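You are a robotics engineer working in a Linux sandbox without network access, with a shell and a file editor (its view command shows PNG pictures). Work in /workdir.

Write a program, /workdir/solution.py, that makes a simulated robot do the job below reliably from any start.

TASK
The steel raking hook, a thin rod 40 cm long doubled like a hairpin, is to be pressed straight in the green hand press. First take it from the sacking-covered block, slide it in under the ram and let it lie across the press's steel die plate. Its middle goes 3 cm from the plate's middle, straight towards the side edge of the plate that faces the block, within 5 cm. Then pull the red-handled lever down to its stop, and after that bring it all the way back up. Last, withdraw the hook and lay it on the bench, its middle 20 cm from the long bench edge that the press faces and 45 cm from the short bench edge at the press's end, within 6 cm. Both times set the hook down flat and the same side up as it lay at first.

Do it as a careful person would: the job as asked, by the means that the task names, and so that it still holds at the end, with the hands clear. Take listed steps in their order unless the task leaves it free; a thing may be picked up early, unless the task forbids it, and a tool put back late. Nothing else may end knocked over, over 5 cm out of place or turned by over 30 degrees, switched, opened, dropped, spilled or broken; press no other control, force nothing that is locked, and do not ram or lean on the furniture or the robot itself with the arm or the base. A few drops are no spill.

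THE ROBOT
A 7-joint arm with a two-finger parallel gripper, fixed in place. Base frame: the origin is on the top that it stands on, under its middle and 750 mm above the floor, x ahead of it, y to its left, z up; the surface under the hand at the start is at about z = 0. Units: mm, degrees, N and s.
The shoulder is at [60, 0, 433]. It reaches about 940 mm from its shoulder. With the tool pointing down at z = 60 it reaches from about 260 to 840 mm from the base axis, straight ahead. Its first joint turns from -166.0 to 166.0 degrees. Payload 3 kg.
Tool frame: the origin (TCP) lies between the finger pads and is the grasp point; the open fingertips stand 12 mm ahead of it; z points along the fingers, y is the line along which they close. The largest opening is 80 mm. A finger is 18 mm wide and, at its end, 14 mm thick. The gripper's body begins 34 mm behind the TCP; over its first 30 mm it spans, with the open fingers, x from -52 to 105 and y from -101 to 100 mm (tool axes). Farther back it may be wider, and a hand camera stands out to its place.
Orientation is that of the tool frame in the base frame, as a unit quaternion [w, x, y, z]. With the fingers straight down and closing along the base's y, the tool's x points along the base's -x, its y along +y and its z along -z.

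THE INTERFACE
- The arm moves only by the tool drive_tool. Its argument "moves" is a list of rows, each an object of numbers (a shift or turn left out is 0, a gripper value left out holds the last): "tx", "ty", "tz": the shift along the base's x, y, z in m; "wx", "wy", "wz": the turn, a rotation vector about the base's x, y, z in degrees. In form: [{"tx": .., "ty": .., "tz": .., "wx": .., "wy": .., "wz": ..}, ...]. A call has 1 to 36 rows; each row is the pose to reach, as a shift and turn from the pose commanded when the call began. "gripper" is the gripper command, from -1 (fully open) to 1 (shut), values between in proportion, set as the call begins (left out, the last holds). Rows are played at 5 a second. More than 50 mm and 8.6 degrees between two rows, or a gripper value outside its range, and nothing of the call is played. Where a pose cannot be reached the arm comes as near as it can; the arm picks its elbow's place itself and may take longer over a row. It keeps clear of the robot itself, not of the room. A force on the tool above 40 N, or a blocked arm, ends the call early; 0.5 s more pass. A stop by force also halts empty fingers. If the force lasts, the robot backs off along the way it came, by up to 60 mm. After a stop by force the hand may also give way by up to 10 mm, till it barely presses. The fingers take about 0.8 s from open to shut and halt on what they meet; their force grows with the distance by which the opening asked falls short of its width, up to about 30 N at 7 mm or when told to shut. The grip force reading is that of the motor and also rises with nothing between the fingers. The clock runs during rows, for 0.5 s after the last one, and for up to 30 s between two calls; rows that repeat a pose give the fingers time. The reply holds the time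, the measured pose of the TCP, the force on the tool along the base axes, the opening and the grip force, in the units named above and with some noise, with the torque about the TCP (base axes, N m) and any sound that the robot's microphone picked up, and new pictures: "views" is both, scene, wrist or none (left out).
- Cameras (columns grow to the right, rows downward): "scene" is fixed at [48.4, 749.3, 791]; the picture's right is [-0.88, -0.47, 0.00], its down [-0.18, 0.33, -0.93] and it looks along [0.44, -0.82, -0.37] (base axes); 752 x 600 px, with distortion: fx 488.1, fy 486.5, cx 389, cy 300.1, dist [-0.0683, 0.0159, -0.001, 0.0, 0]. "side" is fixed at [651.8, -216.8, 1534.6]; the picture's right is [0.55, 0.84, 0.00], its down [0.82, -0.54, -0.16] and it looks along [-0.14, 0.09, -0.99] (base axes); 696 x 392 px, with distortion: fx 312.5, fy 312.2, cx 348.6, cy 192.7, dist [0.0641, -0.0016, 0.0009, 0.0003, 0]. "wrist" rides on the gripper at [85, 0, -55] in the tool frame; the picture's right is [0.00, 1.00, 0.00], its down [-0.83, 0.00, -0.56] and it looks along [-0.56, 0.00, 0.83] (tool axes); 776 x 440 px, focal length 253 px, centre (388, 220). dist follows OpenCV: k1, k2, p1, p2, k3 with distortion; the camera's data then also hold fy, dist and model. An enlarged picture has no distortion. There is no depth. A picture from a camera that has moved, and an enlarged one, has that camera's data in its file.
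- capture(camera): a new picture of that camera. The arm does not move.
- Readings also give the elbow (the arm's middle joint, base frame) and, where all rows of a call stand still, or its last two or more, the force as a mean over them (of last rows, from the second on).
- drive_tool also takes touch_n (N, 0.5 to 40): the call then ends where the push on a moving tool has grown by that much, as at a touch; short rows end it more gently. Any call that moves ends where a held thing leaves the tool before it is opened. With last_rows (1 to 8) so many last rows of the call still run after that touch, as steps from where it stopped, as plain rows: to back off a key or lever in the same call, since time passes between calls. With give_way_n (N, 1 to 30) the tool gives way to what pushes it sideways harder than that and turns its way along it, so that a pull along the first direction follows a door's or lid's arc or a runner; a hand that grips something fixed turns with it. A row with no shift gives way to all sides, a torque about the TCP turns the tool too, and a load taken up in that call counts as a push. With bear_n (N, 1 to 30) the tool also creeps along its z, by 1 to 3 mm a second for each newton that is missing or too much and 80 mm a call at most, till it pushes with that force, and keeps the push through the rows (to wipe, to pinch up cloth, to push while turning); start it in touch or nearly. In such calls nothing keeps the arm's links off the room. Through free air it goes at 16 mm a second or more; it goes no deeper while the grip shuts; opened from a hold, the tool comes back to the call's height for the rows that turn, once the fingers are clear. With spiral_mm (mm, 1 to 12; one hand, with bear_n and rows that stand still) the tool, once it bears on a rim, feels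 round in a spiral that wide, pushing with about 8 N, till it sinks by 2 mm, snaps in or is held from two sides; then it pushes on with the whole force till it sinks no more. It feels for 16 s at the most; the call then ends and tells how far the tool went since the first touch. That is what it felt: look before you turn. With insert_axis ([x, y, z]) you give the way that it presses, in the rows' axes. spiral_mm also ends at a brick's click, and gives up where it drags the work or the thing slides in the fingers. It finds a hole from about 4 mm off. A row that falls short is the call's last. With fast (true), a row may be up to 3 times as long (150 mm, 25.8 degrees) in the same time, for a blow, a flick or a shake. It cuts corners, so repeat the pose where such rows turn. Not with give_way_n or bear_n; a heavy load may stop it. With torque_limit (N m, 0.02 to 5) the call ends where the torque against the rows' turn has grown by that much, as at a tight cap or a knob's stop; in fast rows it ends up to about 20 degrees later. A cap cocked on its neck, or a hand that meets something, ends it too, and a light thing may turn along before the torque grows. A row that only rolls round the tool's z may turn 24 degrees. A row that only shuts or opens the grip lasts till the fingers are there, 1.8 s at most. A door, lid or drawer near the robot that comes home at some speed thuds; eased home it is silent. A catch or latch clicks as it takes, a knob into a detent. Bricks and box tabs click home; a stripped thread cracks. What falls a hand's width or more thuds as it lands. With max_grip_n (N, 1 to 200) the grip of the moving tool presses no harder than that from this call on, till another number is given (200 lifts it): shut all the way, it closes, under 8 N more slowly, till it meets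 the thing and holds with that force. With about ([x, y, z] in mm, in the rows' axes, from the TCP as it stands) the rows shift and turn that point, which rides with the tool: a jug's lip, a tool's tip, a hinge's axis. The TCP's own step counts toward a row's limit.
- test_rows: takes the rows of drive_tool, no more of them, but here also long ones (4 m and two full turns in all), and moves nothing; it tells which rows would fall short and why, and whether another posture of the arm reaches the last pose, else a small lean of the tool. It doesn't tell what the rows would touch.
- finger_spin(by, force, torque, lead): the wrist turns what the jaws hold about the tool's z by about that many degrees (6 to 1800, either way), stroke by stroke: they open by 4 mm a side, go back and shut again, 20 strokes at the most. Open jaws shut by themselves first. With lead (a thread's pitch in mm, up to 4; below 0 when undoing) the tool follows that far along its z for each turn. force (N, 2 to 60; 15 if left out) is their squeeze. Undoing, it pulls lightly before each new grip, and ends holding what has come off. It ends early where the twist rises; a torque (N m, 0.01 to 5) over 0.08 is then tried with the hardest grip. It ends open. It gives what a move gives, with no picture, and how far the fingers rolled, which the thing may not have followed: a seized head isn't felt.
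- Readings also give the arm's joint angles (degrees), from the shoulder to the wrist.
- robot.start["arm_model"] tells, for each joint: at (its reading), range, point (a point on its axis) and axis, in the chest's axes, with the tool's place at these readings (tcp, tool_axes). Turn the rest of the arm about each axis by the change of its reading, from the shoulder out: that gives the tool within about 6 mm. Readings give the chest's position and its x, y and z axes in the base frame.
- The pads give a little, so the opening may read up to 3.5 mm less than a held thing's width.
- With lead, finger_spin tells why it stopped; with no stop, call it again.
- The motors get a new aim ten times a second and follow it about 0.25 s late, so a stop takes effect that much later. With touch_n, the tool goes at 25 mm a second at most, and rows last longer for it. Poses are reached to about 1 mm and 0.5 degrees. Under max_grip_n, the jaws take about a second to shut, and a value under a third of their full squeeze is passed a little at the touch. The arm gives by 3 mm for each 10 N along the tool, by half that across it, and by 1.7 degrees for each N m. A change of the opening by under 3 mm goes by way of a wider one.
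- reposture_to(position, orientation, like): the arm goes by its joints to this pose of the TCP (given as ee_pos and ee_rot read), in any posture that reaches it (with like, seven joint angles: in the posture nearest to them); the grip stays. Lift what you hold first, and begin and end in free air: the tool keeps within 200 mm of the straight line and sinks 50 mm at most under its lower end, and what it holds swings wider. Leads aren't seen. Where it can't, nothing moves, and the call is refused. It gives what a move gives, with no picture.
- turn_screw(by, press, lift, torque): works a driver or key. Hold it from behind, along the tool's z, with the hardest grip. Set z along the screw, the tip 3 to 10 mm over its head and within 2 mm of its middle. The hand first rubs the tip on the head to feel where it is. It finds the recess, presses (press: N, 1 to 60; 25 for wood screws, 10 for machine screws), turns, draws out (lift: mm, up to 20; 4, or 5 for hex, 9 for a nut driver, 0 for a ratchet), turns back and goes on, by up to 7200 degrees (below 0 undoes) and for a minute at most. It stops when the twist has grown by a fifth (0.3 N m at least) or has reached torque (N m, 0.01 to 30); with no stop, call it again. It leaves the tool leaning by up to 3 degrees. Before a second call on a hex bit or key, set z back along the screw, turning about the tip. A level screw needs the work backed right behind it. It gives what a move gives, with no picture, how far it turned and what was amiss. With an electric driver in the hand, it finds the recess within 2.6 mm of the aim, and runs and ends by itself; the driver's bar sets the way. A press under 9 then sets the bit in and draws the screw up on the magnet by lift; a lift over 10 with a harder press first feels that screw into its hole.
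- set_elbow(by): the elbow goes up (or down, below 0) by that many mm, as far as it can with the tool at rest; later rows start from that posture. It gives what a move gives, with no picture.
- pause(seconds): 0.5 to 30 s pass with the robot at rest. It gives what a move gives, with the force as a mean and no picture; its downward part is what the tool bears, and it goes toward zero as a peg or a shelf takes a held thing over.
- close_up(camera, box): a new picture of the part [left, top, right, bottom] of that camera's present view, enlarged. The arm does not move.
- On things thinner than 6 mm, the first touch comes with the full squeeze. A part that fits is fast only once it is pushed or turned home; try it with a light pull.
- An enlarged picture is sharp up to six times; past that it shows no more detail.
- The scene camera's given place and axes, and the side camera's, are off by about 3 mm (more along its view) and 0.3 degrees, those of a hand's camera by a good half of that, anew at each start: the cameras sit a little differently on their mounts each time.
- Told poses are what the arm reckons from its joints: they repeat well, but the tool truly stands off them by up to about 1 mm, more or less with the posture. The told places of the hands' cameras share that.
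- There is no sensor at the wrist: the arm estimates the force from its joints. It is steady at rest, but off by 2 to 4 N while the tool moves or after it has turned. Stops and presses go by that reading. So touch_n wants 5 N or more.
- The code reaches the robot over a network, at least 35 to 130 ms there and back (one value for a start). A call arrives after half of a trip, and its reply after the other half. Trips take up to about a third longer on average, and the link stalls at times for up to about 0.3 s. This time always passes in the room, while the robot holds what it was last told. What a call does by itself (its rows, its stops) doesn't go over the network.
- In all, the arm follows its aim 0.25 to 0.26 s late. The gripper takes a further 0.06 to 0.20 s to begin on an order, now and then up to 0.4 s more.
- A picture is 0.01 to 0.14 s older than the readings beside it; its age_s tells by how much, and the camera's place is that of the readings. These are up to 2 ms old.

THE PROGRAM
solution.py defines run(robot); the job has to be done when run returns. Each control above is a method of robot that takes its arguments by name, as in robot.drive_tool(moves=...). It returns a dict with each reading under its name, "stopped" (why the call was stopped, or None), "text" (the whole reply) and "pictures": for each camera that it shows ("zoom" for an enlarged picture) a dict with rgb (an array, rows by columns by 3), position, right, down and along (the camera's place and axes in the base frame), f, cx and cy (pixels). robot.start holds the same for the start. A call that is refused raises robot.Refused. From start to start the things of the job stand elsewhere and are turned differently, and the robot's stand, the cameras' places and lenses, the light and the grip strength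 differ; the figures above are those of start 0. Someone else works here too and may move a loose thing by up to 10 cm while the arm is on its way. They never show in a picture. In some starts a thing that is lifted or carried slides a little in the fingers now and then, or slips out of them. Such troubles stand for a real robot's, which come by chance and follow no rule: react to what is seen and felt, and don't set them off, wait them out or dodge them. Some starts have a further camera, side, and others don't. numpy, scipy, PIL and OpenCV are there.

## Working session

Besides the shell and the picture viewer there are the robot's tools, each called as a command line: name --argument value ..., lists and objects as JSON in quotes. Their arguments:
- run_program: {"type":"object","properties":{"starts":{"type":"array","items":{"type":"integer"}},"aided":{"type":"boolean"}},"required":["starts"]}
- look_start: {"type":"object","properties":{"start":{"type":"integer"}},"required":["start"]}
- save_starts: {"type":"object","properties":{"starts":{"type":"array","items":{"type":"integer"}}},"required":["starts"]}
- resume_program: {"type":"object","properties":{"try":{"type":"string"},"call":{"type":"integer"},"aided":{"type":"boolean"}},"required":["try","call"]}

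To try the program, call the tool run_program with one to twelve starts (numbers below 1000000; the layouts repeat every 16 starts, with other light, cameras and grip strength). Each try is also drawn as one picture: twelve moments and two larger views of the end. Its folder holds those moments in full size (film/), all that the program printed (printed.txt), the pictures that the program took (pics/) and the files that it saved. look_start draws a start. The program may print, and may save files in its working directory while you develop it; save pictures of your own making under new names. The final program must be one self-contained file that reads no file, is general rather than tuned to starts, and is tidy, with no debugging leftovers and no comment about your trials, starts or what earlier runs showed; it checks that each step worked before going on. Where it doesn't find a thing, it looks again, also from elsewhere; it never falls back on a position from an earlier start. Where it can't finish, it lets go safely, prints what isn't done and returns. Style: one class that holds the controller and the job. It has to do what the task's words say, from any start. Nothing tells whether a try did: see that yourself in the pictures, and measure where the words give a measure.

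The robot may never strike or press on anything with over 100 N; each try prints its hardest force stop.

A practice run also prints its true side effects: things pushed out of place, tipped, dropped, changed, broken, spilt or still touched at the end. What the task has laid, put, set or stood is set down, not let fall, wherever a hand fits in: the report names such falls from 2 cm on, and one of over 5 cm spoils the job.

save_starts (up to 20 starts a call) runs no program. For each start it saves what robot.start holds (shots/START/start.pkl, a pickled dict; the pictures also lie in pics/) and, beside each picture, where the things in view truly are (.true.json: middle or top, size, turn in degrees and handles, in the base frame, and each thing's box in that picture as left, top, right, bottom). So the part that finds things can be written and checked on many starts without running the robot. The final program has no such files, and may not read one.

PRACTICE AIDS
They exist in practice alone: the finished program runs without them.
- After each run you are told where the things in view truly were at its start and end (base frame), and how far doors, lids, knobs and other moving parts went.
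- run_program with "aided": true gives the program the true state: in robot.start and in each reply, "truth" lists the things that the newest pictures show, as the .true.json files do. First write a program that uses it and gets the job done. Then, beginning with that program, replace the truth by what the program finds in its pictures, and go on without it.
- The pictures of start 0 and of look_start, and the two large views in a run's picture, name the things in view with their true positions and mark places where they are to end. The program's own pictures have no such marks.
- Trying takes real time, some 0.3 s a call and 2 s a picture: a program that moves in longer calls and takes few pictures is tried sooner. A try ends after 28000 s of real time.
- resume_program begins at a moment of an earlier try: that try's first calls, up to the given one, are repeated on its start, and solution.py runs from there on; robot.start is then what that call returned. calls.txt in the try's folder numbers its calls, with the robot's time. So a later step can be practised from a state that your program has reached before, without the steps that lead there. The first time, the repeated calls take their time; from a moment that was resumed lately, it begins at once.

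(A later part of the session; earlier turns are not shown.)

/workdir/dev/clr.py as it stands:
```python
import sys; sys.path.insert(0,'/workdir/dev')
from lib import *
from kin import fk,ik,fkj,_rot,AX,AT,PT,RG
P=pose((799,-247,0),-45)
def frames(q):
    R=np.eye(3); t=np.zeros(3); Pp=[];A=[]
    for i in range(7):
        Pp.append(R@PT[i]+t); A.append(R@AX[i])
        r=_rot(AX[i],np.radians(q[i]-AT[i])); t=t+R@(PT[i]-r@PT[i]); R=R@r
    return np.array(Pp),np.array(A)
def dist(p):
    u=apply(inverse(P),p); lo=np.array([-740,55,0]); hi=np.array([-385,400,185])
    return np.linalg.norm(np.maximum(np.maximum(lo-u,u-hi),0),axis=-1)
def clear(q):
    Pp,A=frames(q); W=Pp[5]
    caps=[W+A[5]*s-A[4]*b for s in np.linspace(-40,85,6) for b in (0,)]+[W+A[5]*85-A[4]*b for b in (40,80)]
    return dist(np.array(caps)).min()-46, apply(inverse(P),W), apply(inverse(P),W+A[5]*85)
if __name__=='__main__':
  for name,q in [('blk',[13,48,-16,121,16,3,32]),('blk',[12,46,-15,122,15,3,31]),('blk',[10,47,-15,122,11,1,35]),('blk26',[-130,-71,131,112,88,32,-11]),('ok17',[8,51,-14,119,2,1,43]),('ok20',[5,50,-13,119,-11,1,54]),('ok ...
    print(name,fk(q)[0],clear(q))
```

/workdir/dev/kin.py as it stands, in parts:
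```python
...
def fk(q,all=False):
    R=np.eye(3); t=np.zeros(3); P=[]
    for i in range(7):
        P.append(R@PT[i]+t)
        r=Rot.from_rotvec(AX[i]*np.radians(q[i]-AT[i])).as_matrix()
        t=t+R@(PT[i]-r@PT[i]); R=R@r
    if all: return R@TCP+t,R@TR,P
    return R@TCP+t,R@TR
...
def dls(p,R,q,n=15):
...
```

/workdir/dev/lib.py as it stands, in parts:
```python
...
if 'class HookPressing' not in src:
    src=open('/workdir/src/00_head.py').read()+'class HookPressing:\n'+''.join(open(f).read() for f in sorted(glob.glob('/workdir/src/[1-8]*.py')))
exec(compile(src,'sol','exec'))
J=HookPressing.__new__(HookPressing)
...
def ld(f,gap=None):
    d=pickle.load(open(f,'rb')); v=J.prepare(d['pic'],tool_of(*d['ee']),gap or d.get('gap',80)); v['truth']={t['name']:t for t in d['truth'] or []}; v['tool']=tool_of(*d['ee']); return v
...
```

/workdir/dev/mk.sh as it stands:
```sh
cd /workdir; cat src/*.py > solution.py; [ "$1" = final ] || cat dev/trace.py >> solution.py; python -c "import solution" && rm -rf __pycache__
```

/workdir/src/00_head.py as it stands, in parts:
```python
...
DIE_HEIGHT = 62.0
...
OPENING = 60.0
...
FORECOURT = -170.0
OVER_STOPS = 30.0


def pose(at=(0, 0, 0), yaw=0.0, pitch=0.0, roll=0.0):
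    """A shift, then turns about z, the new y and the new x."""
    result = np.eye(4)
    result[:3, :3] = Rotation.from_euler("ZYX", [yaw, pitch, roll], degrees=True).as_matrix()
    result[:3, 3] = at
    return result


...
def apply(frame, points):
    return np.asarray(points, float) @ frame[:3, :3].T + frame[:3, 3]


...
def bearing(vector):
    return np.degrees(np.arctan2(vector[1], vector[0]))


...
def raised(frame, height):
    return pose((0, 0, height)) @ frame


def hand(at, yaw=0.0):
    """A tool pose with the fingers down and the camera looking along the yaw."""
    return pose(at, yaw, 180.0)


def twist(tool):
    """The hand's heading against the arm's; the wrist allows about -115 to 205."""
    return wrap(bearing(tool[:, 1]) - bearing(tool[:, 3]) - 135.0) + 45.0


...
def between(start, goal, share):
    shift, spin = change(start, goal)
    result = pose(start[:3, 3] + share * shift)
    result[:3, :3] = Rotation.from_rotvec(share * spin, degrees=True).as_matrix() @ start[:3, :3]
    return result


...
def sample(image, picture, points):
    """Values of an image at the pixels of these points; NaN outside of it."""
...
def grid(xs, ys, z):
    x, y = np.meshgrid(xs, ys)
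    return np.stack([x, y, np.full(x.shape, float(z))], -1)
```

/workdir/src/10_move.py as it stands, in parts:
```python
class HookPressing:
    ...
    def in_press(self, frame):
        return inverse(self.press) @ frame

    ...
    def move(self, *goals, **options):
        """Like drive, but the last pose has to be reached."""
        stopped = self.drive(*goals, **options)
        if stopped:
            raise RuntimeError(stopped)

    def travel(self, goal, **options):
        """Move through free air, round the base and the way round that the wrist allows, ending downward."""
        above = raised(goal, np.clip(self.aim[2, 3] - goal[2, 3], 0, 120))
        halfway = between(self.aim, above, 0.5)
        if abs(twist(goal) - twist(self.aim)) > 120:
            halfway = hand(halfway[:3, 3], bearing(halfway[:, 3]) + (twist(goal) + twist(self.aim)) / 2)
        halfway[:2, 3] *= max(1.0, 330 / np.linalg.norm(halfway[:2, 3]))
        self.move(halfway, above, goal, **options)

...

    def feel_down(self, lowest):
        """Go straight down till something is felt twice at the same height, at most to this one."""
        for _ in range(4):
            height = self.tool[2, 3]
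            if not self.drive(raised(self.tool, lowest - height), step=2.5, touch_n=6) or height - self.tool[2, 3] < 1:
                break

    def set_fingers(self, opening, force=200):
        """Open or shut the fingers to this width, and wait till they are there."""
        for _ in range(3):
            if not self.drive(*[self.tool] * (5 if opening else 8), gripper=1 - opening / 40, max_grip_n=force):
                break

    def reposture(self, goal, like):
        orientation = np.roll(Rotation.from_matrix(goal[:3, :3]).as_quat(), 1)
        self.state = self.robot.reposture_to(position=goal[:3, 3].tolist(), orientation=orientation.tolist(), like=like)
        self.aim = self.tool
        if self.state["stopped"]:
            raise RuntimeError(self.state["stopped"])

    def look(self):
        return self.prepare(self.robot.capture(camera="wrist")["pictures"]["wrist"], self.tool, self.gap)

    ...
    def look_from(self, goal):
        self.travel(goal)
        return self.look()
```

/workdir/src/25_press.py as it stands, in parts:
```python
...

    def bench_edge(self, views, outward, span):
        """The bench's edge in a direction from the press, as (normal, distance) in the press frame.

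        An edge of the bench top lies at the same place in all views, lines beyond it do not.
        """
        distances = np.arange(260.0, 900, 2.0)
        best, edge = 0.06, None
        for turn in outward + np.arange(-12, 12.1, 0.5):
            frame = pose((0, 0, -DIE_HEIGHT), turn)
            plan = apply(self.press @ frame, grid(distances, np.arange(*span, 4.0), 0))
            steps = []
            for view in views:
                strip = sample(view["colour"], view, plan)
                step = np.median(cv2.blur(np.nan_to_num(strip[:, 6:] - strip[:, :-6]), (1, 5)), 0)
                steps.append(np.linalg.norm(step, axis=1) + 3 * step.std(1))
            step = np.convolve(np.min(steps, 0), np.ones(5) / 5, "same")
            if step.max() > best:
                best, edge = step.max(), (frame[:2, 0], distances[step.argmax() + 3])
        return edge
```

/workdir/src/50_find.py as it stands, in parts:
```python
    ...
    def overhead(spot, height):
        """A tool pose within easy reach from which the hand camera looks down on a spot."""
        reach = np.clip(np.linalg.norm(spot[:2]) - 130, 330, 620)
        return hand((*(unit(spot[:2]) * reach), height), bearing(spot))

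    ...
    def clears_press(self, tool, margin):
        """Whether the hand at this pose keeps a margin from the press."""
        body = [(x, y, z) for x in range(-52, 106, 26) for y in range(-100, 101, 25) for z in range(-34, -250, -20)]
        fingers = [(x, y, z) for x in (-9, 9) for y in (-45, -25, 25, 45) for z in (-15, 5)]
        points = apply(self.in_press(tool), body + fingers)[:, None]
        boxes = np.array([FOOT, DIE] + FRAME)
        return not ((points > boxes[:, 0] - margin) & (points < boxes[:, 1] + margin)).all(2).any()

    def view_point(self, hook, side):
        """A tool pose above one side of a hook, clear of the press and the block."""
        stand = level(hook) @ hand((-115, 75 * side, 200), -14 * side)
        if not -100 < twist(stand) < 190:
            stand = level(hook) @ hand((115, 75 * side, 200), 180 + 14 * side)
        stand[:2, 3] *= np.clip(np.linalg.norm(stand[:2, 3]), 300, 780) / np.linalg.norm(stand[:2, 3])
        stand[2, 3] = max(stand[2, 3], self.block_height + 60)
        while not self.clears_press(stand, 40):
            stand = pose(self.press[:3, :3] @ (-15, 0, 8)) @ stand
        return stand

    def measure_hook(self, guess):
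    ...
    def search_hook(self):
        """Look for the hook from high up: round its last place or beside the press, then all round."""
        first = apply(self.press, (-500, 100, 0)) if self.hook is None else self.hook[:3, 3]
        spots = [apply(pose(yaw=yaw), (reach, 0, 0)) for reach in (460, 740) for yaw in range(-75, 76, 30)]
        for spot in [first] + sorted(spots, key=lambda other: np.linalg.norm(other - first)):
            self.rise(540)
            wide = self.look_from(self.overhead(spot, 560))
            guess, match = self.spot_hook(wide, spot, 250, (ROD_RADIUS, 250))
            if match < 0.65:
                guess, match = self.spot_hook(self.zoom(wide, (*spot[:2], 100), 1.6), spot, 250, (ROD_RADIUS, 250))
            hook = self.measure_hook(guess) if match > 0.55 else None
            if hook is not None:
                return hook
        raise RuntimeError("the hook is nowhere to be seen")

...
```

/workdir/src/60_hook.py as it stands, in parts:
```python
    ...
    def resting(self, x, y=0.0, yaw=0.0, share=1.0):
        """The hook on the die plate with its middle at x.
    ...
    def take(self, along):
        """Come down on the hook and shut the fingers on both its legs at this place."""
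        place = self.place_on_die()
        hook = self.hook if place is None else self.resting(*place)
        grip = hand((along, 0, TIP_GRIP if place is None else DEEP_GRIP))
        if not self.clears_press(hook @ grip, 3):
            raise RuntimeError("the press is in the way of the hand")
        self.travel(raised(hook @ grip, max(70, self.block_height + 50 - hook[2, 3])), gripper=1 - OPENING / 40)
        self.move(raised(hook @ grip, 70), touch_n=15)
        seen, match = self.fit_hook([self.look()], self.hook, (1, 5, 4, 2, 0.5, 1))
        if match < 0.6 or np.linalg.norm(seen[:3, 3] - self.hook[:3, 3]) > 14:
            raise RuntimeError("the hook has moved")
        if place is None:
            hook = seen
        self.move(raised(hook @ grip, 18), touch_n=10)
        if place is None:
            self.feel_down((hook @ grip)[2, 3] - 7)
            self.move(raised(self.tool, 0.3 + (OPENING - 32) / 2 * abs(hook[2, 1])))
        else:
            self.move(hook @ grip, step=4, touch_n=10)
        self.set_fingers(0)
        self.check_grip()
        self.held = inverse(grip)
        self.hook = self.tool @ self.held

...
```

```bash
cd /workdir && python - <<'E'
s=open('src/25_press.py').read()
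i=s.index('    def bench_edge(')
s=s[:i]+'''    def bench_edge(self, views, outward, span):
        """The bench's edge in a direction from the press, as (normal, distance) in the press frame.

        The bench top ends where its grain stops lying at the same place in two views;
        the edge is the clearest straight line near there. None if the views do not show it.
        """
        distances = np.arange(260.0, 900, 2.0)
        along = np.arange(*span, 2.0)
        outside = pose((0, 0, -DIE_HEIGHT), outward)
        plans = [sample(view["grey"], view, apply(self.press @ outside, grid(distances, along, 0))) for view in views]
        a, b = (np.tanh(50 * np.nan_to_num(cv2.GaussianBlur(plan, (9, 9), 1.8) - cv2.GaussianBlur(plan, (17, 17), 5)))
                for plan in plans)
        alike = (a * b).mean(0) / np.sqrt((a * a).mean(0) * (b * b).mean(0) + 1e-4)
        end = np.cumsum(alike - 0.45).argmax()
        if not 20 < end < len(distances) - 20 or np.isnan(np.array(plans)[:, :, end + 20]).mean() > 0.3:
            return None
        offsets = np.arange(-46.0, 36, 2.0)
        best, edge = 0.03, None
        for turn in np.arange(-12, 12.1, 0.5):
            frame = outside @ pose((distances[end], along.mean(), 0), turn)
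            plan = apply(self.press @ frame, grid(offsets, along - along.mean(), 0))
            steps = []
            for view in views:
                strip = sample(view["colour"], view, plan)
                step = np.median(cv2.blur(np.nan_to_num(strip[:, 6:] - strip[:, :-6]), (1, 9)), 0)
                steps.append(np.linalg.norm(step, axis=1) + 3 * step.std(1))
            step = np.convolve(np.mean(steps, 0), np.ones(5) / 5, "same")
            if step.max() > best:
                best, edge = step.max(), (frame[:2, 0], frame[:2, 0] @ frame[:2, 3] + offsets[step.argmax() + 3])
        return edge
'''
open('src/25_press.py','w').write(s)
E
cat > dev/e7.py <<'E'
import sys; sys.path.insert(0,'/workdir/dev')
from lib import *
import glob,re
J.press=pose((799,-247,62),-45)
for d in sorted(glob.glob('/workdir/runs/0[1-9]*_start*')):
    try: t=open(d+'/trace.txt').read()
    except: continue
    m=re.search(r'find_bench_goal.*?(v\d\d) look.*?(v\d\d) look',t,re.S)
    if not m: continue
    views=[ld(f'{d}/{k}.pkl') for k in m.groups()]
    t0=time.time()
    e=[J.bench_edge(views,o,sp) for o,sp in ((-90,(-100,300)),(0,(-440,-140)))]
    print(d[-11:],[None if x is None else (round(bearing(x[0]),1),round(x[1])) for x in e], None if None in e else np.linalg.solve([e[0][0],e[1][0]],[e[0][1]-200,e[1][1]-450])-(-39.6,-319.6), round(time.time()-t0,1))
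E
python dev/e7.py
```

```text
/010_start0 [(np.float64(-89.5), 517), (np.float64(-1.0), 409)] [-6.93  2.34] 0.2
011_start17 [(np.float64(-90.5), 521), (np.float64(0.0), 410)] [-0.4  -1.18] 0.2
011_start18 [(np.float64(-91.5), 509), (np.float64(-0.5), 413)] [-0.57 11.32] 0.2
011_start19 [(np.float64(-90.0), 514), (np.float64(0.0), 410)] [-0.4  5.6] 0.2
011_start20 [(np.float64(-90.0), 522), (np.float64(-0.5), 417)] [ 3.31 -2.4 ] 0.2
011_start21 [(np.float64(-90.5), 513), (np.float64(0.0), 406)] [-4.4   6.86] 0.2
011_start22 [(np.float64(-90.0), 520), (np.float64(-0.5), 405)] [-8.67 -0.4 ] 0.2
011_start23 [(np.float64(-92.0), 508), (np.float64(0.0), 408)] [-2.4  12.65] 0.2
011_start24 [(np.float64(-90.0), 518), (np.float64(0.5), 413)] [5.82 1.6 ] 0.2
012_start17 [(np.float64(-90.0), 522), (np.float64(-0.5), 413)] [-0.69 -2.4 ] 0.2
012_start20 [(np.float64(-90.0), 522), (np.float64(0.0), 414)] [ 3.6 -2.4] 0.2
013_start17 [(np.float64(-90.5), 521), (np.float64(-0.5), 413)] [-0.68 -1.18] 0.2
013_start20 [(np.float64(-90.0), 522), (np.float64(0.0), 414)] [ 3.6 -2.4] 0.2
015_start24 [(np.float64(-90.5), 519), (np.float64(0.5), 413)] [5.83 0.77] 0.2
015_start26 [(np.float64(-89.5), 517), (np.float64(-0.5), 417)] [3.35 2.43] 0.2
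015_start31 [(np.float64(-91.0), 510), (np.float64(0.5), 405)] [-2.26 10.09] 0.2
```

```bash
cd /workdir && sed -n 170,178p runs/015_start31/trace.txt | cut -c1-200; grep -E "^(11[2-6])\b" runs/015_start31/calls.txt | cut -c1-900; grep -E "^(2[6-9])\b" runs/013_start20/calls.txt | cut -c1-900
```

```text
   v32 look
   held [ 3.   1.5 -6.1  0.1  1.   0. ] at [ 633.6 -353.1   37.5  -44.9    0.2    0.2] ([636.0, -351.0, 38.0], -43.0, 1)
   #112 drive 241.4 [631.0, -351.2, 20.6] gap 31.8 31.5 F [0.3, -0.6, -2.3] el 503 [-51  64  21  88 -36  34  34]  
   #113 drive 243.2 [630.8, -351.7, 12.6] gap 31.8 31.3 F [-2.0, 2.1, 2.5] el 497 [-51  65  21  87 -36  33  33] stopped in row 6: the force on the tool changed by as much a 
   #114 drive 244.5 [630.6, -351.4, 12.6] gap 31.8 31.2 F [-1.2, 0.2, 0.4] el 497 [-51  65  20  87 -36  33  33] stopped in row 3: the force on the tool changed by as much a 
   #115 drive 245.5 [630.6, -351.3, 12.6] gap 59.8 0.0 F [-0.5, 0.4, -0.5] el 497 [-51  65  20  87 -36  33  33] stopped in row 1: the force on the tool passed its limit at  
   #116 drive 247.1 [630.5, -351.5, 12.6] gap 59.8 0.0 F [-0.4, 0.5, -0.4] el 497 [-51  65  21  87 -36  33  33]  
find_hook
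   #117 drive 249.0 [630.6, -351.3, 255.4] gap 59.8 0.0 F [1.5, 1.2, -0.1] el 643 [-60  37  32  99 -25  50  28]  
112 241.4 s drive_tool
113 243.2 s drive_tool
114 244.5 s drive_tool
115 245.5 s drive_tool
116 247.1 s drive_tool
26 45.1 s drive_tool
27 46.2 s drive_tool
28 46.9 s drive_tool
29 48.0 s drive_tool
```

```bash
cd /workdir && python - <<'E'
def sub(f,a,b):
    s=open(f).read(); assert s.count(a)==1,(f,a,s.count(a)); open(f,'w').write(s.replace(a,b))
sub('src/10_move.py','''        above = raised(goal, np.clip(self.aim[2, 3] - goal[2, 3], 0, 120))
''','''        above = raised(goal, np.clip(min(self.aim[2, 3], 400) - goal[2, 3], 0, 120))
''')
sub('src/10_move.py','''    def feel_down(self, lowest):
        """Go straight down till something is felt twice at the same height, at most to this one."""
''','''    def feel_down(self, lowest, back=1.0):
        """Go down, at most to this height, till something is felt twice at one place; then back off a little."""
''')
sub('src/10_move.py','''                break

    def set_fingers''','''                break
        self.move(raised(self.tool, back))

    def set_fingers''')
sub('src/10_move.py','''    def look(self):''','''    def set_elbow(self, aside=0.0):
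        """Bring the elbow back above the arm, or by this angle to its right, if it has wandered off."""
        joints = self.state["joint angles"]
        if abs(joints[2] - aside) > 10:
            self.reposture(self.tool, [bearing(self.tool[:, 3]) - aside, 15, aside, joints[3],
                                       -aside, joints[5], aside - twist(self.tool)])

    def look(self):''')
sub('src/60_hook.py','''            self.feel_down((hook @ grip)[2, 3] - 7)
            self.move(raised(self.tool, 0.3 + (OPENING - 32) / 2 * abs(hook[2, 1])))
''','''            self.feel_down((hook @ grip)[2, 3] - 7, 0.3 + (OPENING - 32) / 2 * abs(hook[2, 1]))
''')
sub('src/60_hook.py','''        self.travel(raised(hook @ grip, max(70, self.block_height + 50 - hook[2, 3])), gripper=1 - OPENING / 40)
        self.move(raised(hook @ grip, 70), touch_n=15)
''','''        above = raised(hook @ grip, max(70, self.block_height + 70 - hook[2, 3]))
        self.travel(self.off_press(above, 100), gripper=1 - OPENING / 40)
        self.set_elbow(ELBOW_ASIDE if hook[2, 3] < self.block_height - 30 else 0)
        self.move(above, raised(hook @ grip, 120), step=20)
        self.move(raised(hook @ grip, 70), touch_n=15)
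''')
sub('src/50_find.py','''        while not self.clears_press(stand, 40):
            stand = pose(self.press[:3, :3] @ (-15, 0, 8)) @ stand
        return stand
''','''        return self.off_press(stand, 40)
''')
sub('src/50_find.py','''    def view_point(self''','''    def off_press(self, tool, margin):
        """This tool pose, drawn back and up till the hand keeps a margin from the press."""
        while not self.clears_press(tool, margin):
            tool = pose(self.press[:3, :3] @ (-15, 0, 5)) @ tool
        return tool

    def view_point(self''')
sub('src/50_find.py','''            wide = self.look_from(self.overhead(spot, 560))
''','''            self.travel(self.overhead(spot, 560))
            self.set_elbow()
            wide = self.look()
''')
sub('src/00_head.py','''OVER_STOPS = 30.0
''','''OVER_STOPS = 30.0

# Low down beside the block the elbow leans away from it, which keeps the wrist off its corner.
ELBOW_ASIDE = 25.0
''')
E
cat > dev/clr3.py <<'E'
from clr import *
from kin import dls
from scipy.optimize import least_squares
J.press=pose((799,-247,62),-45); J.block_height=188
def nearest(T,like):
    like=np.array(like,float)
    def f(q):
        a,b=fk(q); return np.r_[a-T[:3,3],200*Rotation.from_matrix(b@T[:3,:3].T).as_rotvec(),0.02*(q-like)]
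    return least_squares(f,like).x
def go(q,A,*Bs):
    worst=1e9
    for B in Bs:
        for s in np.linspace(0,1,15)[1:]:
            T=between(A,B,s); q,e,_=dls(T[:3,3],T[:3,:3],q); worst=min(worst,clear(q)[0])
        A=B
    return q,round(worst)
for name,hook,s,after in (('rear out',J.resting(-140),-100,[J.resting(-140,share=0),J.resting(-30)]),('rear in',J.resting(-30),-100,[J.resting(-140,share=0),J.resting(-140)]),('bal',J.resting(-140),-3,[J.press@pose((-140,0,30)),J.press@pose((-140,-170,30)),J.press@pose((-40,-320,-59))])):
  for aside in (15,25):
    g=hand((s,0,6)); above=raised(hook@g,max(70,258-hook[2,3])); st=J.off_press(above,100)
    q=nearest(st,[bearing(st[:,3])-aside,15,aside,125,-aside,30,aside-twist(st)])
    q2,w=go(q,st,above,hook@g); q3,w2=go(q2,hook@g,*[a@g for a in after])
    print(name,aside,J.in_press(st)[:3,3],q.round(),q2.round(),w,q3.round(),w2)
for h in (pose((580,245,188),-42),pose((457,208,188),-51),pose((532,199,188),-24)):
    g=hand((-3,0,9)); st=raised(h@g,70); q=nearest(st,[bearing(st[:,3]),15,0,125,0,30,-twist(st)])
    q2,w=go(q,st,h@g,J.press@pose((-310,-170,156))@g,J.press@pose((-140,-170,30))@g,J.press@pose((-140,0,30))@g,J.resting(-140)@g)
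    print(q.round(),q2.round(),w)
E
cd dev; python clr3.py
```

```text
rear out 15 [-237.29    0.    176.69] [-17.  19.   8. 129. -29.  24.  62.] [ -4.  49.  -8. 116. -43.   4.  79.] 82 [-31.  55.  18.  94. -26.  35.  47.] 73
rear out 25 [-237.29    0.    176.69] [-28.  20.  20. 128. -36.  26.  67.] [-12.  49.  -0. 114. -59.   9.  91.] 101 [-36.  57.  25.  93. -35.  38.  52.] 86
rear in 15 [-205.    0.  227.] [-27.  20.  18. 115.  -8.  46.  41.] [-23.  54.  10.  94. -15.  33.  41.] 123 [  2.  50. -11. 118. -25.   2.  66.] 53
rear in 25 [-205.    0.  227.] [-38.  22.  30. 115. -15.  47.  45.] [-30.  55.  18.  94. -26.  35.  47.] 127 [ -4.  49.  -7. 116. -44.   4.  80.] 73
bal 15 [-203.4     0.    221.05] [-21.  17.  12. 123. -24.  30.  55.] [-15.  52.   0. 103. -33.  14.  62.] 81 [-55.  62.  13.  91. -23.  30.  16.] 82
bal 25 [-203.4     0.    221.05] [-32.  18.  24. 123. -30.  32.  59.] [-22.  53.   7. 102. -46.  17.  70.] 97 [-60.  63.  18.  90. -32.  32.  22.] 97
[ 25.  17.   1. 122.  -0.  41.  68.] [  4.  53. -15. 105.  12.  11.  29.] 44
[ 26.  -0.   2. 147.   0.  33.  79.] [  5.  54. -16. 105.  15.  12.  27.] 44
[ 22.   8.   1. 135.  -0.  36.  47.] [  5.  54. -15. 105.  14.  12.  28.] 44
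```

```bash
cd /workdir/dev && sed -i 's/for aside in (15,25):/for aside in (25,30):/; s/q=nearest(st,\[bearing(st\[:,3\]),15,0,125,0,30,-twist(st)\])/q=nearest(st,[bearing(st[:,3])-25,15,25,125,-25,30,25-twist(st)])/; s/pose((532,199,188),-24))/pose((532,199,188),-24),pose((400,170,188),-44),pose((380,260,188),-30),pose((660,300,188),-60))/' clr3.py && python clr3.py
```

```text
rear out 25 [-237.29    0.    176.69] [-28.  20.  20. 128. -36.  26.  67.] [-12.  49.  -0. 114. -59.   9.  91.] 101 [-36.  57.  25.  93. -35.  38.  52.] 86
rear out 30 [-237.29    0.    176.69] [-34.  21.  26. 127. -40.  27.  69.] [-18.  50.   5. 113. -66.  12.  95.] 107 [-39.  58.  28.  93. -39.  39.  54.] 91
rear in 25 [-205.    0.  227.] [-38.  22.  30. 115. -15.  47.  45.] [-30.  55.  18.  94. -26.  35.  47.] 127 [ -4.  49.  -7. 116. -44.   4.  80.] 73
rear in 30 [-205.    0.  227.] [-44.  23.  36. 114. -18.  48.  47.] [-34.  56.  22.  93. -32.  37.  50.] 130 [ -9.  49.  -4. 115. -53.   7.  87.] 81
bal 25 [-203.4     0.    221.05] [-32.  18.  24. 123. -30.  32.  59.] [-22.  53.   7. 102. -46.  17.  70.] 97 [-60.  63.  18.  90. -32.  32.  22.] 97
bal 30 [-203.4     0.    221.05] [-38.  19.  29. 122. -33.  33.  61.] [-26.  54.  11. 101. -52.  19.  73.] 104 [-63.  64.  21.  90. -37.  33.  24.] 104
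[ -5.  20.  31. 122. -15.  42.  78.] [-11.  52.  -3. 104. -25.  13.  56.] 71
[  2.  -1.  26. 147.   0.  33.  79.] [ -5.  52.  -8. 105. -10.  11.  45.] 55
[ -8.  10.  31. 135.  -8.  37.  53.] [ -8.  52.  -5. 105. -18.  12.  51.] 64
[ 11. -11.  17. 160.   6.  32.  67.] [  0.  53. -12. 105.   3.  11.  36.] 46
[ 18.  -6.  22. 154.   4.  32.  66.] [  1.  53. -12. 105.   3.  11.  36.] 46
[  3.  35.  27.  98. -20.  52.  99.] [-14.  52.  -1. 104. -30.  14.  60.] 78
```

```bash
cd /workdir && sed -i 's/self.set_elbow(ELBOW_ASIDE if hook\[2, 3\] < self.block_height - 30 else 0)/self.lean_elbow(ELBOW_ASIDE)/; s/self.set_elbow()/self.lean_elbow(0)/; s/def set_elbow(self, aside=0.0)/def lean_elbow(self, aside)/; s/"""Bring the elbow back above the arm, or by this angle to its right, if it has wandered off."""/"""Lean the elbow by this angle to the right of the arm, with the tool at the same pose."""/; s/# Low down beside the block the elbow leans away from it, which keeps the wrist off its corner./# The elbow leans away from the block, which keeps the wrist off its corner when the hand is low./' src/*.py && sh dev/mk.sh && grep -n "lean_elbow" solution.py
```

```text
242:    def lean_elbow(self, aside):
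685:            self.lean_elbow(0)
734:        self.lean_elbow(ELBOW_ASIDE)
```

run_program --starts '[24,25,26,27,28,29,30]' --aided true

```text
start 24: the program ran to its end; ended at 270 s after 127 calls; force stops 0; side effects: none; picture: runs/016_start24/film.png
truly, at the start (base frame, mm): raking hook middle [479.0, 167.0, 188.0], turned -44.0 degrees; press die top [799.0, -247.0, 62.0], turned -45.0 degrees; press lever middle [929.0, -211.0, 456.0], turned to -0.0 degrees (shut 0.0, open 85.0); bench's press end top [516.0, -474.0, 0.0], turned -45.0 degrees
truly, at the end (base frame, mm): raking hook middle [552.0, -446.0, 3.0], turned -43.0 degrees; press die top [799.0, -247.0, 62.0], turned -45.0 degrees; press lever middle [929.0, -211.0, 456.0], turned to -0.0 degrees (shut 0.0, open 85.0); bench's press end top [516.0, -474.0, 0.0], turned -45.0 degrees; press ram middle [799.0, -247.0, 281.0], slid to 0.0 (shut 0.0, open 86.0)
truly, parts that move: press lever turns from 0 (shut) to 85 (open) degrees: -0 at the start, -0 to 81.8 on the way, -0 at the end; press ram slides from 0 (shut) to 86 (open) mm: -0 at the start, -0 to 82.7 on the way, 0 at the end; hinge's free leaf turns from 178 (shut) to 0 (open) degrees: -0 at the start, -0 to -0 on the way, -0 at the end
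hook lies across the die plate, 1 mm from its place
lever pulled by 82 degrees and brought back up
hook lies on the bench, 3 mm from its place
done

start 25: the program ran to its end; ended at 845 s after 367 calls; force stops 0; side effects: rake was dropped, not set down; picture: runs/016_start25/film.png
truly, at the start (base frame, mm): raking hook middle [580.0, 245.0, 188.0], turned -42.0 degrees; press die top [799.0, -247.0, 62.0], turned -45.0 degrees; press lever middle [929.0, -211.0, 456.0], turned to -0.0 degrees (shut 0.0, open 85.0); bench's press end top [516.0, -474.0, 0.0], turned -45.0 degrees
truly, at the end (base frame, mm): raking hook middle [547.0, 51.0, 6.0], turned -40.0 degrees; press die top [799.0, -247.0, 62.0], turned -45.0 degrees; press lever middle [929.0, -211.0, 456.0], turned to -0.0 degrees (shut 0.0, open 85.0); bench's press end top [516.0, -474.0, 0.0], turned -45.0 degrees
truly, parts that move: press lever turns from 0 (shut) to 85 (open) degrees: -0 at the start, -0 to -0 on the way, -0 at the end; press ram slides from 0 (shut) to 86 (open) mm: -0 at the start, -0 to -0 on the way, -0 at the end
load_press: stopped in row 12: the held thing left the tool; the commanded pose is now the measured one
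load_press: the arm does not reach its goal
load_press: the arm does not reach its goal
load_press: it found no way there; nothing moved
load_press: it found no way there; nothing moved
load_press: it found no way there; nothing moved
load_press: the arm does not reach its goal
not done: lay the hook across the die plate; pull the lever down and bring it back up; lay the hook on the bench

start 26: the program ran to its end; ended at 345 s after 168 calls; force stops 0; side effects: none; picture: runs/016_start26/film.png
truly, at the start (base frame, mm): raking hook middle [534.0, 201.0, 188.0], turned -36.0 degrees; press die top [799.0, -247.0, 62.0], turned -45.0 degrees; press lever middle [929.0, -211.0, 456.0], turned to -0.0 degrees (shut 0.0, open 85.0); bench's press end top [516.0, -474.0, 0.0], turned -45.0 degrees
truly, at the end (base frame, mm): raking hook middle [550.0, -444.0, 3.0], turned -43.0 degrees; press die top [799.0, -247.0, 62.0], turned -45.0 degrees; press lever middle [929.0, -211.0, 456.0], turned to -0.0 degrees (shut 0.0, open 85.0); bench's press end top [516.0, -474.0, 0.0], turned -45.0 degrees; press ram middle [799.0, -247.0, 281.0], slid to 0.0 (shut 0.0, open 86.0)
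truly, parts that move: press lever turns from 0 (shut) to 85 (open) degrees: -0 at the start, -0 to 81.9 on the way, -0 at the end; press ram slides from 0 (shut) to 86 (open) mm: -0 at the start, -0 to 82.8 on the way, 0 at the end; hinge's free leaf turns from 178 (shut) to 0 (open) degrees: -0 at the start, -0 to -0 on the way, -0 at the end; hinge's free leaf turns from 178 (shut) to 0 (open) degrees: -0 at the start, -0 to -0 on the way, -0 at the end; hinge's free leaf turns from 178 (shut) to 0 (open) degrees: -0 at the start, -0 to -0 on the way, -0 at the end
hook lies across the die plate, 2 mm from its place
lever pulled by 82 degrees and brought back up
unload_press: the hook hangs askew in the fingers
unload_press: the hook hangs askew in the fingers
hook lies on the bench, 2 mm from its place
done

start 27: the program ran to its end; ended at 262 s after 129 calls; force stops 0; side effects: none; picture: runs/016_start27/film.png
truly, at the start (base frame, mm): raking hook middle [503.0, 190.0, 188.0], turned -42.0 degrees; press die top [799.0, -247.0, 62.0], turned -45.0 degrees; press lever middle [929.0, -211.0, 456.0], turned to -0.0 degrees (shut 0.0, open 85.0); bench's press end top [516.0, -474.0, 0.0], turned -45.0 degrees
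truly, at the end (base frame, mm): raking hook middle [553.0, -440.0, 3.0], turned -43.0 degrees; press die top [799.0, -247.0, 62.0], turned -45.0 degrees; press lever middle [929.0, -211.0, 456.0], turned to -0.0 degrees (shut 0.0, open 85.0); bench's press end top [516.0, -474.0, 0.0], turned -45.0 degrees; press ram middle [799.0, -247.0, 281.0], slid to 0.0 (shut 0.0, open 86.0)
truly, parts that move: press lever turns from 0 (shut) to 85 (open) degrees: -0 at the start, -0 to 81.8 on the way, -0 at the end; press ram slides from 0 (shut) to 86 (open) mm: -0 at the start, -0 to 82.8 on the way, 0 at the end; hinge's free leaf turns from 178 (shut) to 0 (open) degrees: -0 at the start, -0 to -0 on the way, -0 at the end
hook lies across the die plate, 1 mm from its place
lever pulled by 82 degrees and brought back up
hook lies on the bench, 2 mm from its place
done

start 28: the program ran to its end; ended at 264 s after 128 calls; force stops 0; side effects: none; picture: runs/016_start28/film.png
truly, at the start (base frame, mm): raking hook middle [463.0, 229.0, 188.0], turned -40.0 degrees; press die top [799.0, -247.0, 62.0], turned -45.0 degrees; press lever middle [929.0, -211.0, 456.0], turned to -0.0 degrees (shut 0.0, open 85.0); bench's press end top [516.0, -474.0, 0.0], turned -45.0 degrees
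truly, at the end (base frame, mm): raking hook middle [549.0, -441.0, 3.0], turned -43.0 degrees; press die top [799.0, -247.0, 62.0], turned -45.0 degrees; press lever middle [929.0, -211.0, 456.0], turned to -0.0 degrees (shut 0.0, open 85.0); bench's press end top [516.0, -474.0, 0.0], turned -45.0 degrees; press ram middle [799.0, -247.0, 281.0], slid to 0.0 (shut 0.0, open 86.0)
truly, parts that move: press lever turns from 0 (shut) to 85 (open) degrees: -0 at the start, -0 to 81.8 on the way, -0 at the end; press ram slides from 0 (shut) to 86 (open) mm: -0 at the start, -0 to 82.7 on the way, 0 at the end; hinge's free leaf turns from 178 (shut) to 0 (open) degrees: -0 at the start, -0 to -0 on the way, -0 at the end; hinge's free leaf turns from 178 (shut) to 0 (open) degrees: -0 at the start, -0 to -0 on the way, -0 at the end; hinge's free leaf turns from 178 (shut) to 0 (open) degrees: -0 at the start, -0 to -0 on the way, -0 at the end
hook lies across the die plate, 2 mm from its place
lever pulled by 82 degrees and brought back up
hook lies on the bench, 1 mm from its place
done

start 29: the program ran to its end; ended at 270 s after 129 calls; force stops 0; side effects: none; picture: runs/016_start29/film.png
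truly, at the start (base frame, mm): raking hook middle [524.0, 248.0, 188.0], turned -43.0 degrees; press die top [799.0, -247.0, 62.0], turned -45.0 degrees; press lever middle [929.0, -211.0, 456.0], turned to -0.0 degrees (shut 0.0, open 85.0); bench's press end top [516.0, -474.0, 0.0], turned -45.0 degrees
truly, at the end (base frame, mm): raking hook middle [555.0, -443.0, 3.0], turned -43.0 degrees; press die top [799.0, -247.0, 62.0], turned -45.0 degrees; press lever middle [929.0, -211.0, 456.0], turned to -0.0 degrees (shut 0.0, open 85.0); bench's press end top [516.0, -474.0, 0.0], turned -45.0 degrees; press ram middle [799.0, -247.0, 281.0], slid to 0.0 (shut 0.0, open 86.0)
truly, parts that move: press lever turns from 0 (shut) to 85 (open) degrees: -0 at the start, -0 to 81.8 on the way, -0 at the end; press ram slides from 0 (shut) to 86 (open) mm: -0 at the start, -0 to 82.8 on the way, 0 at the end
hook lies across the die plate, 1 mm from its place
lever pulled by 82 degrees and brought back up
hook lies on the bench, 1 mm from its place
done

start 30: the program ran to its end; ended at 297 s after 147 calls; force stops 0; side effects: none; picture: runs/016_start30/film.png
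truly, at the start (base frame, mm): raking hook middle [503.0, 190.0, 188.0], turned -42.0 degrees; press die top [799.0, -247.0, 62.0], turned -45.0 degrees; press lever middle [929.0, -211.0, 456.0], turned to -0.0 degrees (shut 0.0, open 85.0); bench's press end top [516.0, -474.0, 0.0], turned -45.0 degrees
truly, at the end (base frame, mm): raking hook middle [542.0, -437.0, 3.0], turned -47.0 degrees; press die top [799.0, -247.0, 62.0], turned -45.0 degrees; press lever middle [929.0, -211.0, 456.0], turned to -0.0 degrees (shut 0.0, open 85.0); bench's press end top [516.0, -474.0, 0.0], turned -45.0 degrees; press ram middle [799.0, -247.0, 281.0], slid to 0.0 (shut 0.0, open 86.0)
truly, parts that move: press lever turns from 0 (shut) to 85 (open) degrees: -0 at the start, -0 to 81.9 on the way, -0 at the end; press ram slides from 0 (shut) to 86 (open) mm: -0 at the start, -0 to 82.9 on the way, 0 at the end; hinge's free leaf turns from 178 (shut) to 0 (open) degrees: -0 at the start, -0 to -0 on the way, -0 at the end
load_press: stopped in row 23: the held thing left the tool; the commanded pose is now the measured one
hook lies across the die plate, 3 mm from its place
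lever pulled by 82 degrees and brought back up
hook lies on the bench, 6 mm from its place
done
```

```bash
cd /workdir; sed -n '/^fetch/,$p' runs/016_start25/trace.txt | sed -E 's/ F \[[^]]*\]//' | cut -c1-175 | head -48
```

```text
fetch
take
   #22 drive 37.8 [572.2, 246.1, 267.2] gap 60.0 0.0 el 712 [  3  17  23 124 -11  39  77]  
   #23 drive 39.2 [571.7, 244.9, 316.7] gap 60.0 0.1 el 727 [  2  12  24 123  -7  45  74]  
   #24 drive 41.7 [572.3, 245.4, 266.8] gap 60.0 0.0 el 712 [  1  18  25 124 -12  39  78]  
   v12 look
   #26 drive 44.5 [572.1, 244.8, 215.9] gap 60.0 0.0 el 692 [  3  24  22 124 -16  33  81]  
   #27 drive 46.9 [571.9, 245.0, 198.6] gap 60.0 0.0 el 684 [  4  26  21 124 -17  32  82] stopped in row 9: the force on the tool changed by as much a 
   #28 drive 48.1 [572.0, 245.1, 198.6] gap 60.0 0.1 el 684 [  4  26  21 124 -17  32  82] stopped in row 3: the force on the tool changed by as much a 
   #29 drive 48.9 [572.0, 245.0, 198.7] gap 60.0 0.1 el 684 [  4  26  20 124 -17  32  82]  
   #30 drive 51.5 [572.0, 245.0, 198.7] gap 31.9 23.7 el 684 [  4  26  21 124 -17  32  82]  
   #31 drive 52.7 [571.7, 244.3, 228.8] gap 31.9 23.8 el 698 [  3  22  22 124 -14  35  80]  
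watch_held
   v13 look
   held [ 3.  -0.7 -9.   0.4 -0.1 -0. ] at [573.5 241.8 219.8 -44.1  -0.6   1. ] ([579.0, 244.0, 218.0], -42.0, 0)
   #33 drive 53.7 [571.8, 244.7, 228.6] gap 31.9 24.0 el 696 [  3  22  22 124 -14  36  79]  
   #34 drive 56.6 [505.2, 14.1, 229.5] gap 0.0 19.0 el 741 [-15   5  16 148  -3  27  49] stopped in row 12: the held thing left the tool; the command ['heard: thud']
let_go
   #35 drive 58.8 [505.2, 14.5, 229.4] gap 59.7 0.0 el 741 [-15   5  16 148  -3  27  49]  
   #36 drive 59.6 [505.7, 15.2, 268.6] gap 59.7 0.1 el 750 [-15  -1  17 148   0  33  46]  
find_hook
   #37 drive 61.0 [505.2, 14.9, 420.5] gap 59.7 0.0 el 758 [-14 -17  15 139   5  58  42]  
   #38 drive 62.6 [477.4, 146.1, 420.3] gap 59.7 0.0 el 756 [ -8 -19  26 139  10  59  70]  
   v14 look
   spot_hook [294.4 -11.7 -46.7  -1.   -0.1   0.3] 0.4 ([547.0, 51.0, 6.0], -40.0, 179)
   #40 drive 65.3 [477.6, 145.7, 540.5] gap 59.7 0.0 el 753 [ -8 -23  23 125   9  77  69]  
   #41 drive 68.1 [376.8, 8.7, 559.0] gap 59.7 0.1 el 717 [  0 -44   1 139   1  85   0]  
   v15 look
   spot_hook [548.9  55.1   8.4 -38.7   0.5   0.9] 0.94 ([547.0, 51.0, 6.0], -40.0, 179)
   #43 drive 72.4 [505.8, 185.8, 248.4] gap 59.7 0.1 el 736 [ -6   8  28 140  -7  33  80]  
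   v16 look
   spot_hook [ 91.7 -70.   -3.4  -7.4  -0.    0.2] 0.49 ([547.0, 51.0, 6.0], -40.0, 179)
   #45 drive 75.8 [505.5, 185.4, 540.1] gap 59.7 0.2 el 758 [ -5 -16  25 118   7  77  69]  
   #46 drive 78.6 [319.1, 85.5, 560.0] gap 59.7 0.1 el 689 [ 10 -53   5 143   4  89  -2]  
   v17 look
   spot_hook [549.   54.    9.9 -38.7   0.5   0.8] 0.94 ([547.0, 51.0, 6.0], -40.0, 179)
   #48 drive 83.6 [505.8, 184.2, 247.9] gap 59.7 0.1 el 736 [ -7   8  29 141  -8  32  81]  
   v18 look
   spot_hook [-107.   -57.4  -27.1  174.1   -0.     0. ] 0.42 ([547.0, 51.0, 6.0], -40.0, 179)
   #50 drive 86.8 [505.6, 184.2, 540.8] gap 59.7 0.2 el 757 [ -6 -16  26 118   7  76  69]  
   #51 drive 89.6 [319.0, -85.1, 559.2] gap 59.7 0.1 el 689 [ -7 -53  -7 143  -6  90   4]  
   v19 look
   spot_hook [548.7  55.6   8.6 -38.8   0.3   0.9] 0.94 ([547.0, 51.0, 6.0], -40.0, 179)
   #53 drive 94.3 [506.2, 186.5, 248.0] gap 59.7 0.0 el 735 [ -7   8  29 140  -8  33  81]  
   v20 look
   spot_hook [-76.5 -71.2  12.5 171.8  -0.   -0. ] 0.47 ([547.0, 51.0, 6.0], -40.0, 179)
   #55 drive 97.6 [506.2, 185.9, 540.5] gap 59.7 0.1 el 757 [ -6 -16  26 118   7  77  70]  
   #56 drive 100.4 [589.4, 157.8, 559.9] gap 59.7 0.1 el 751 [ -3  -2  20 102   0  80   1]  
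```

```bash
cd /workdir && sed -n '/^fetch/,$p' runs/016_start30/trace.txt | sed -E 's/ F \[[^]]*\]//' | cut -c1-175 | sed -n 9,42p
```

```text
   #28 drive 47.8 [498.1, 192.4, 197.6] gap 60.1 0.1 el 715 [-13  17  34 141 -23  26  84] stopped in row 8: the force on the tool changed by as much a 
   #29 drive 48.9 [497.5, 192.0, 197.5] gap 60.1 0.1 el 715 [-13  17  34 141 -23  26  84] stopped in row 3: the force on the tool changed by as much a 
   #30 drive 49.7 [497.5, 192.0, 197.5] gap 60.1 0.5 el 715 [-13  17  34 141 -23  26  84]  
   #31 drive 52.4 [497.4, 192.0, 197.5] gap 31.7 31.9 el 715 [-13  17  34 141 -23  26  84]  
   #32 drive 53.6 [496.9, 191.5, 227.8] gap 31.7 32.1 el 729 [-16  12  38 142 -16  30  78]  
watch_held
   v13 look
   held [ 3.   2.  -9.   0.1  0.4  0. ] at [500.5 190.8 218.8 -43.4   0.    0. ] ([503.0, 191.0, 218.0], -42.0, 0)
   #34 drive 54.5 [497.8, 192.5, 228.2] gap 31.7 31.5 el 729 [-16  12  38 142 -16  30  78]  
   #35 drive 59.6 [548.7, -237.5, 131.9] gap 0.0 24.9 el 659 [-40  32  13 126 -17  24  31] stopped in row 23: the held thing left the tool; the command ['heard: thud']
let_go
   #36 drive 61.8 [548.8, -237.3, 132.2] gap 60.1 0.1 el 660 [-40  32  13 126 -17  24  31]  
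   #37 drive 63.2 [548.0, -236.7, 264.9] gap 60.1 0.1 el 721 [-44  14  18 129  -7  38  24]  
find_hook
   #38 drive 64.2 [548.8, -236.9, 322.4] gap 60.1 0.1 el 736 [-45   8  19 127  -3  46  22]  
   #39 drive 65.9 [524.0, -103.1, 323.0] gap 60.1 0.0 el 753 [-37  -4  24 140   2  43  45]  
   v14 look
   spot_hook [-100.    61.4  -68.1   -2.3   -0.5    0.2] 0.92 ([580.0, -202.0, 3.0], -49.0, 180)
   #41 drive 69.1 [391.6, -90.3, 255.6] gap 60.1 0.1 el 758 [-34 -16  21 166  11  30  11]  
   v15 look
   spot_hook [ 92.8  -5.7 -53.5   0.    0.3  -0.3] 1.0 ([580.0, -202.0, 3.0], -49.0, 180)
   merge_hook [ 584.6 -196.3    0.6  -47.5    0.     0.4] 1.0 ([580.0, -202.0, 3.0], -49.0, 180)
fetch
take
   #43 drive 72.8 [572.4, -183.7, 268.8] gap 60.1 0.0 el 722 [-38  14  18 128  -6  39  32]  
   #44 drive 75.0 [582.8, -193.8, 129.6] gap 60.1 0.0 el 652 [-34  33  12 124 -16  24  38]  
   #45 drive 77.6 [582.8, -194.3, 80.2] gap 60.1 0.2 el 621 [-32  40  10 121 -17  20  39]  
   v16 look
   #47 drive 80.5 [580.9, -194.2, 25.9] gap 60.1 0.0 el 580 [-31  49   8 116 -20  16  41]  
   #48 drive 82.7 [581.4, -194.6, 12.4] gap 60.1 0.0 el 570 [-30  51   7 115 -20  16  42] stopped in row 8: the force on the tool changed by as much a 
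   #49 drive 83.8 [581.5, -194.5, 12.4] gap 60.1 0.1 el 570 [-30  51   7 115 -20  16  42] stopped in row 3: the force on the tool changed by as much a 
   #50 drive 84.6 [581.5, -194.5, 12.4] gap 60.1 0.1 el 570 [-30  51   7 115 -20  16  42]  
   #51 drive 87.2 [581.5, -194.6, 12.4] gap 31.7 31.6 el 570 [-30  51   7 115 -20  16  42]  
   #52 drive 90.2 [580.6, -194.4, 101.0] gap 31.7 32.3 el 635 [-33  37  11 122 -17  22  39]  
```

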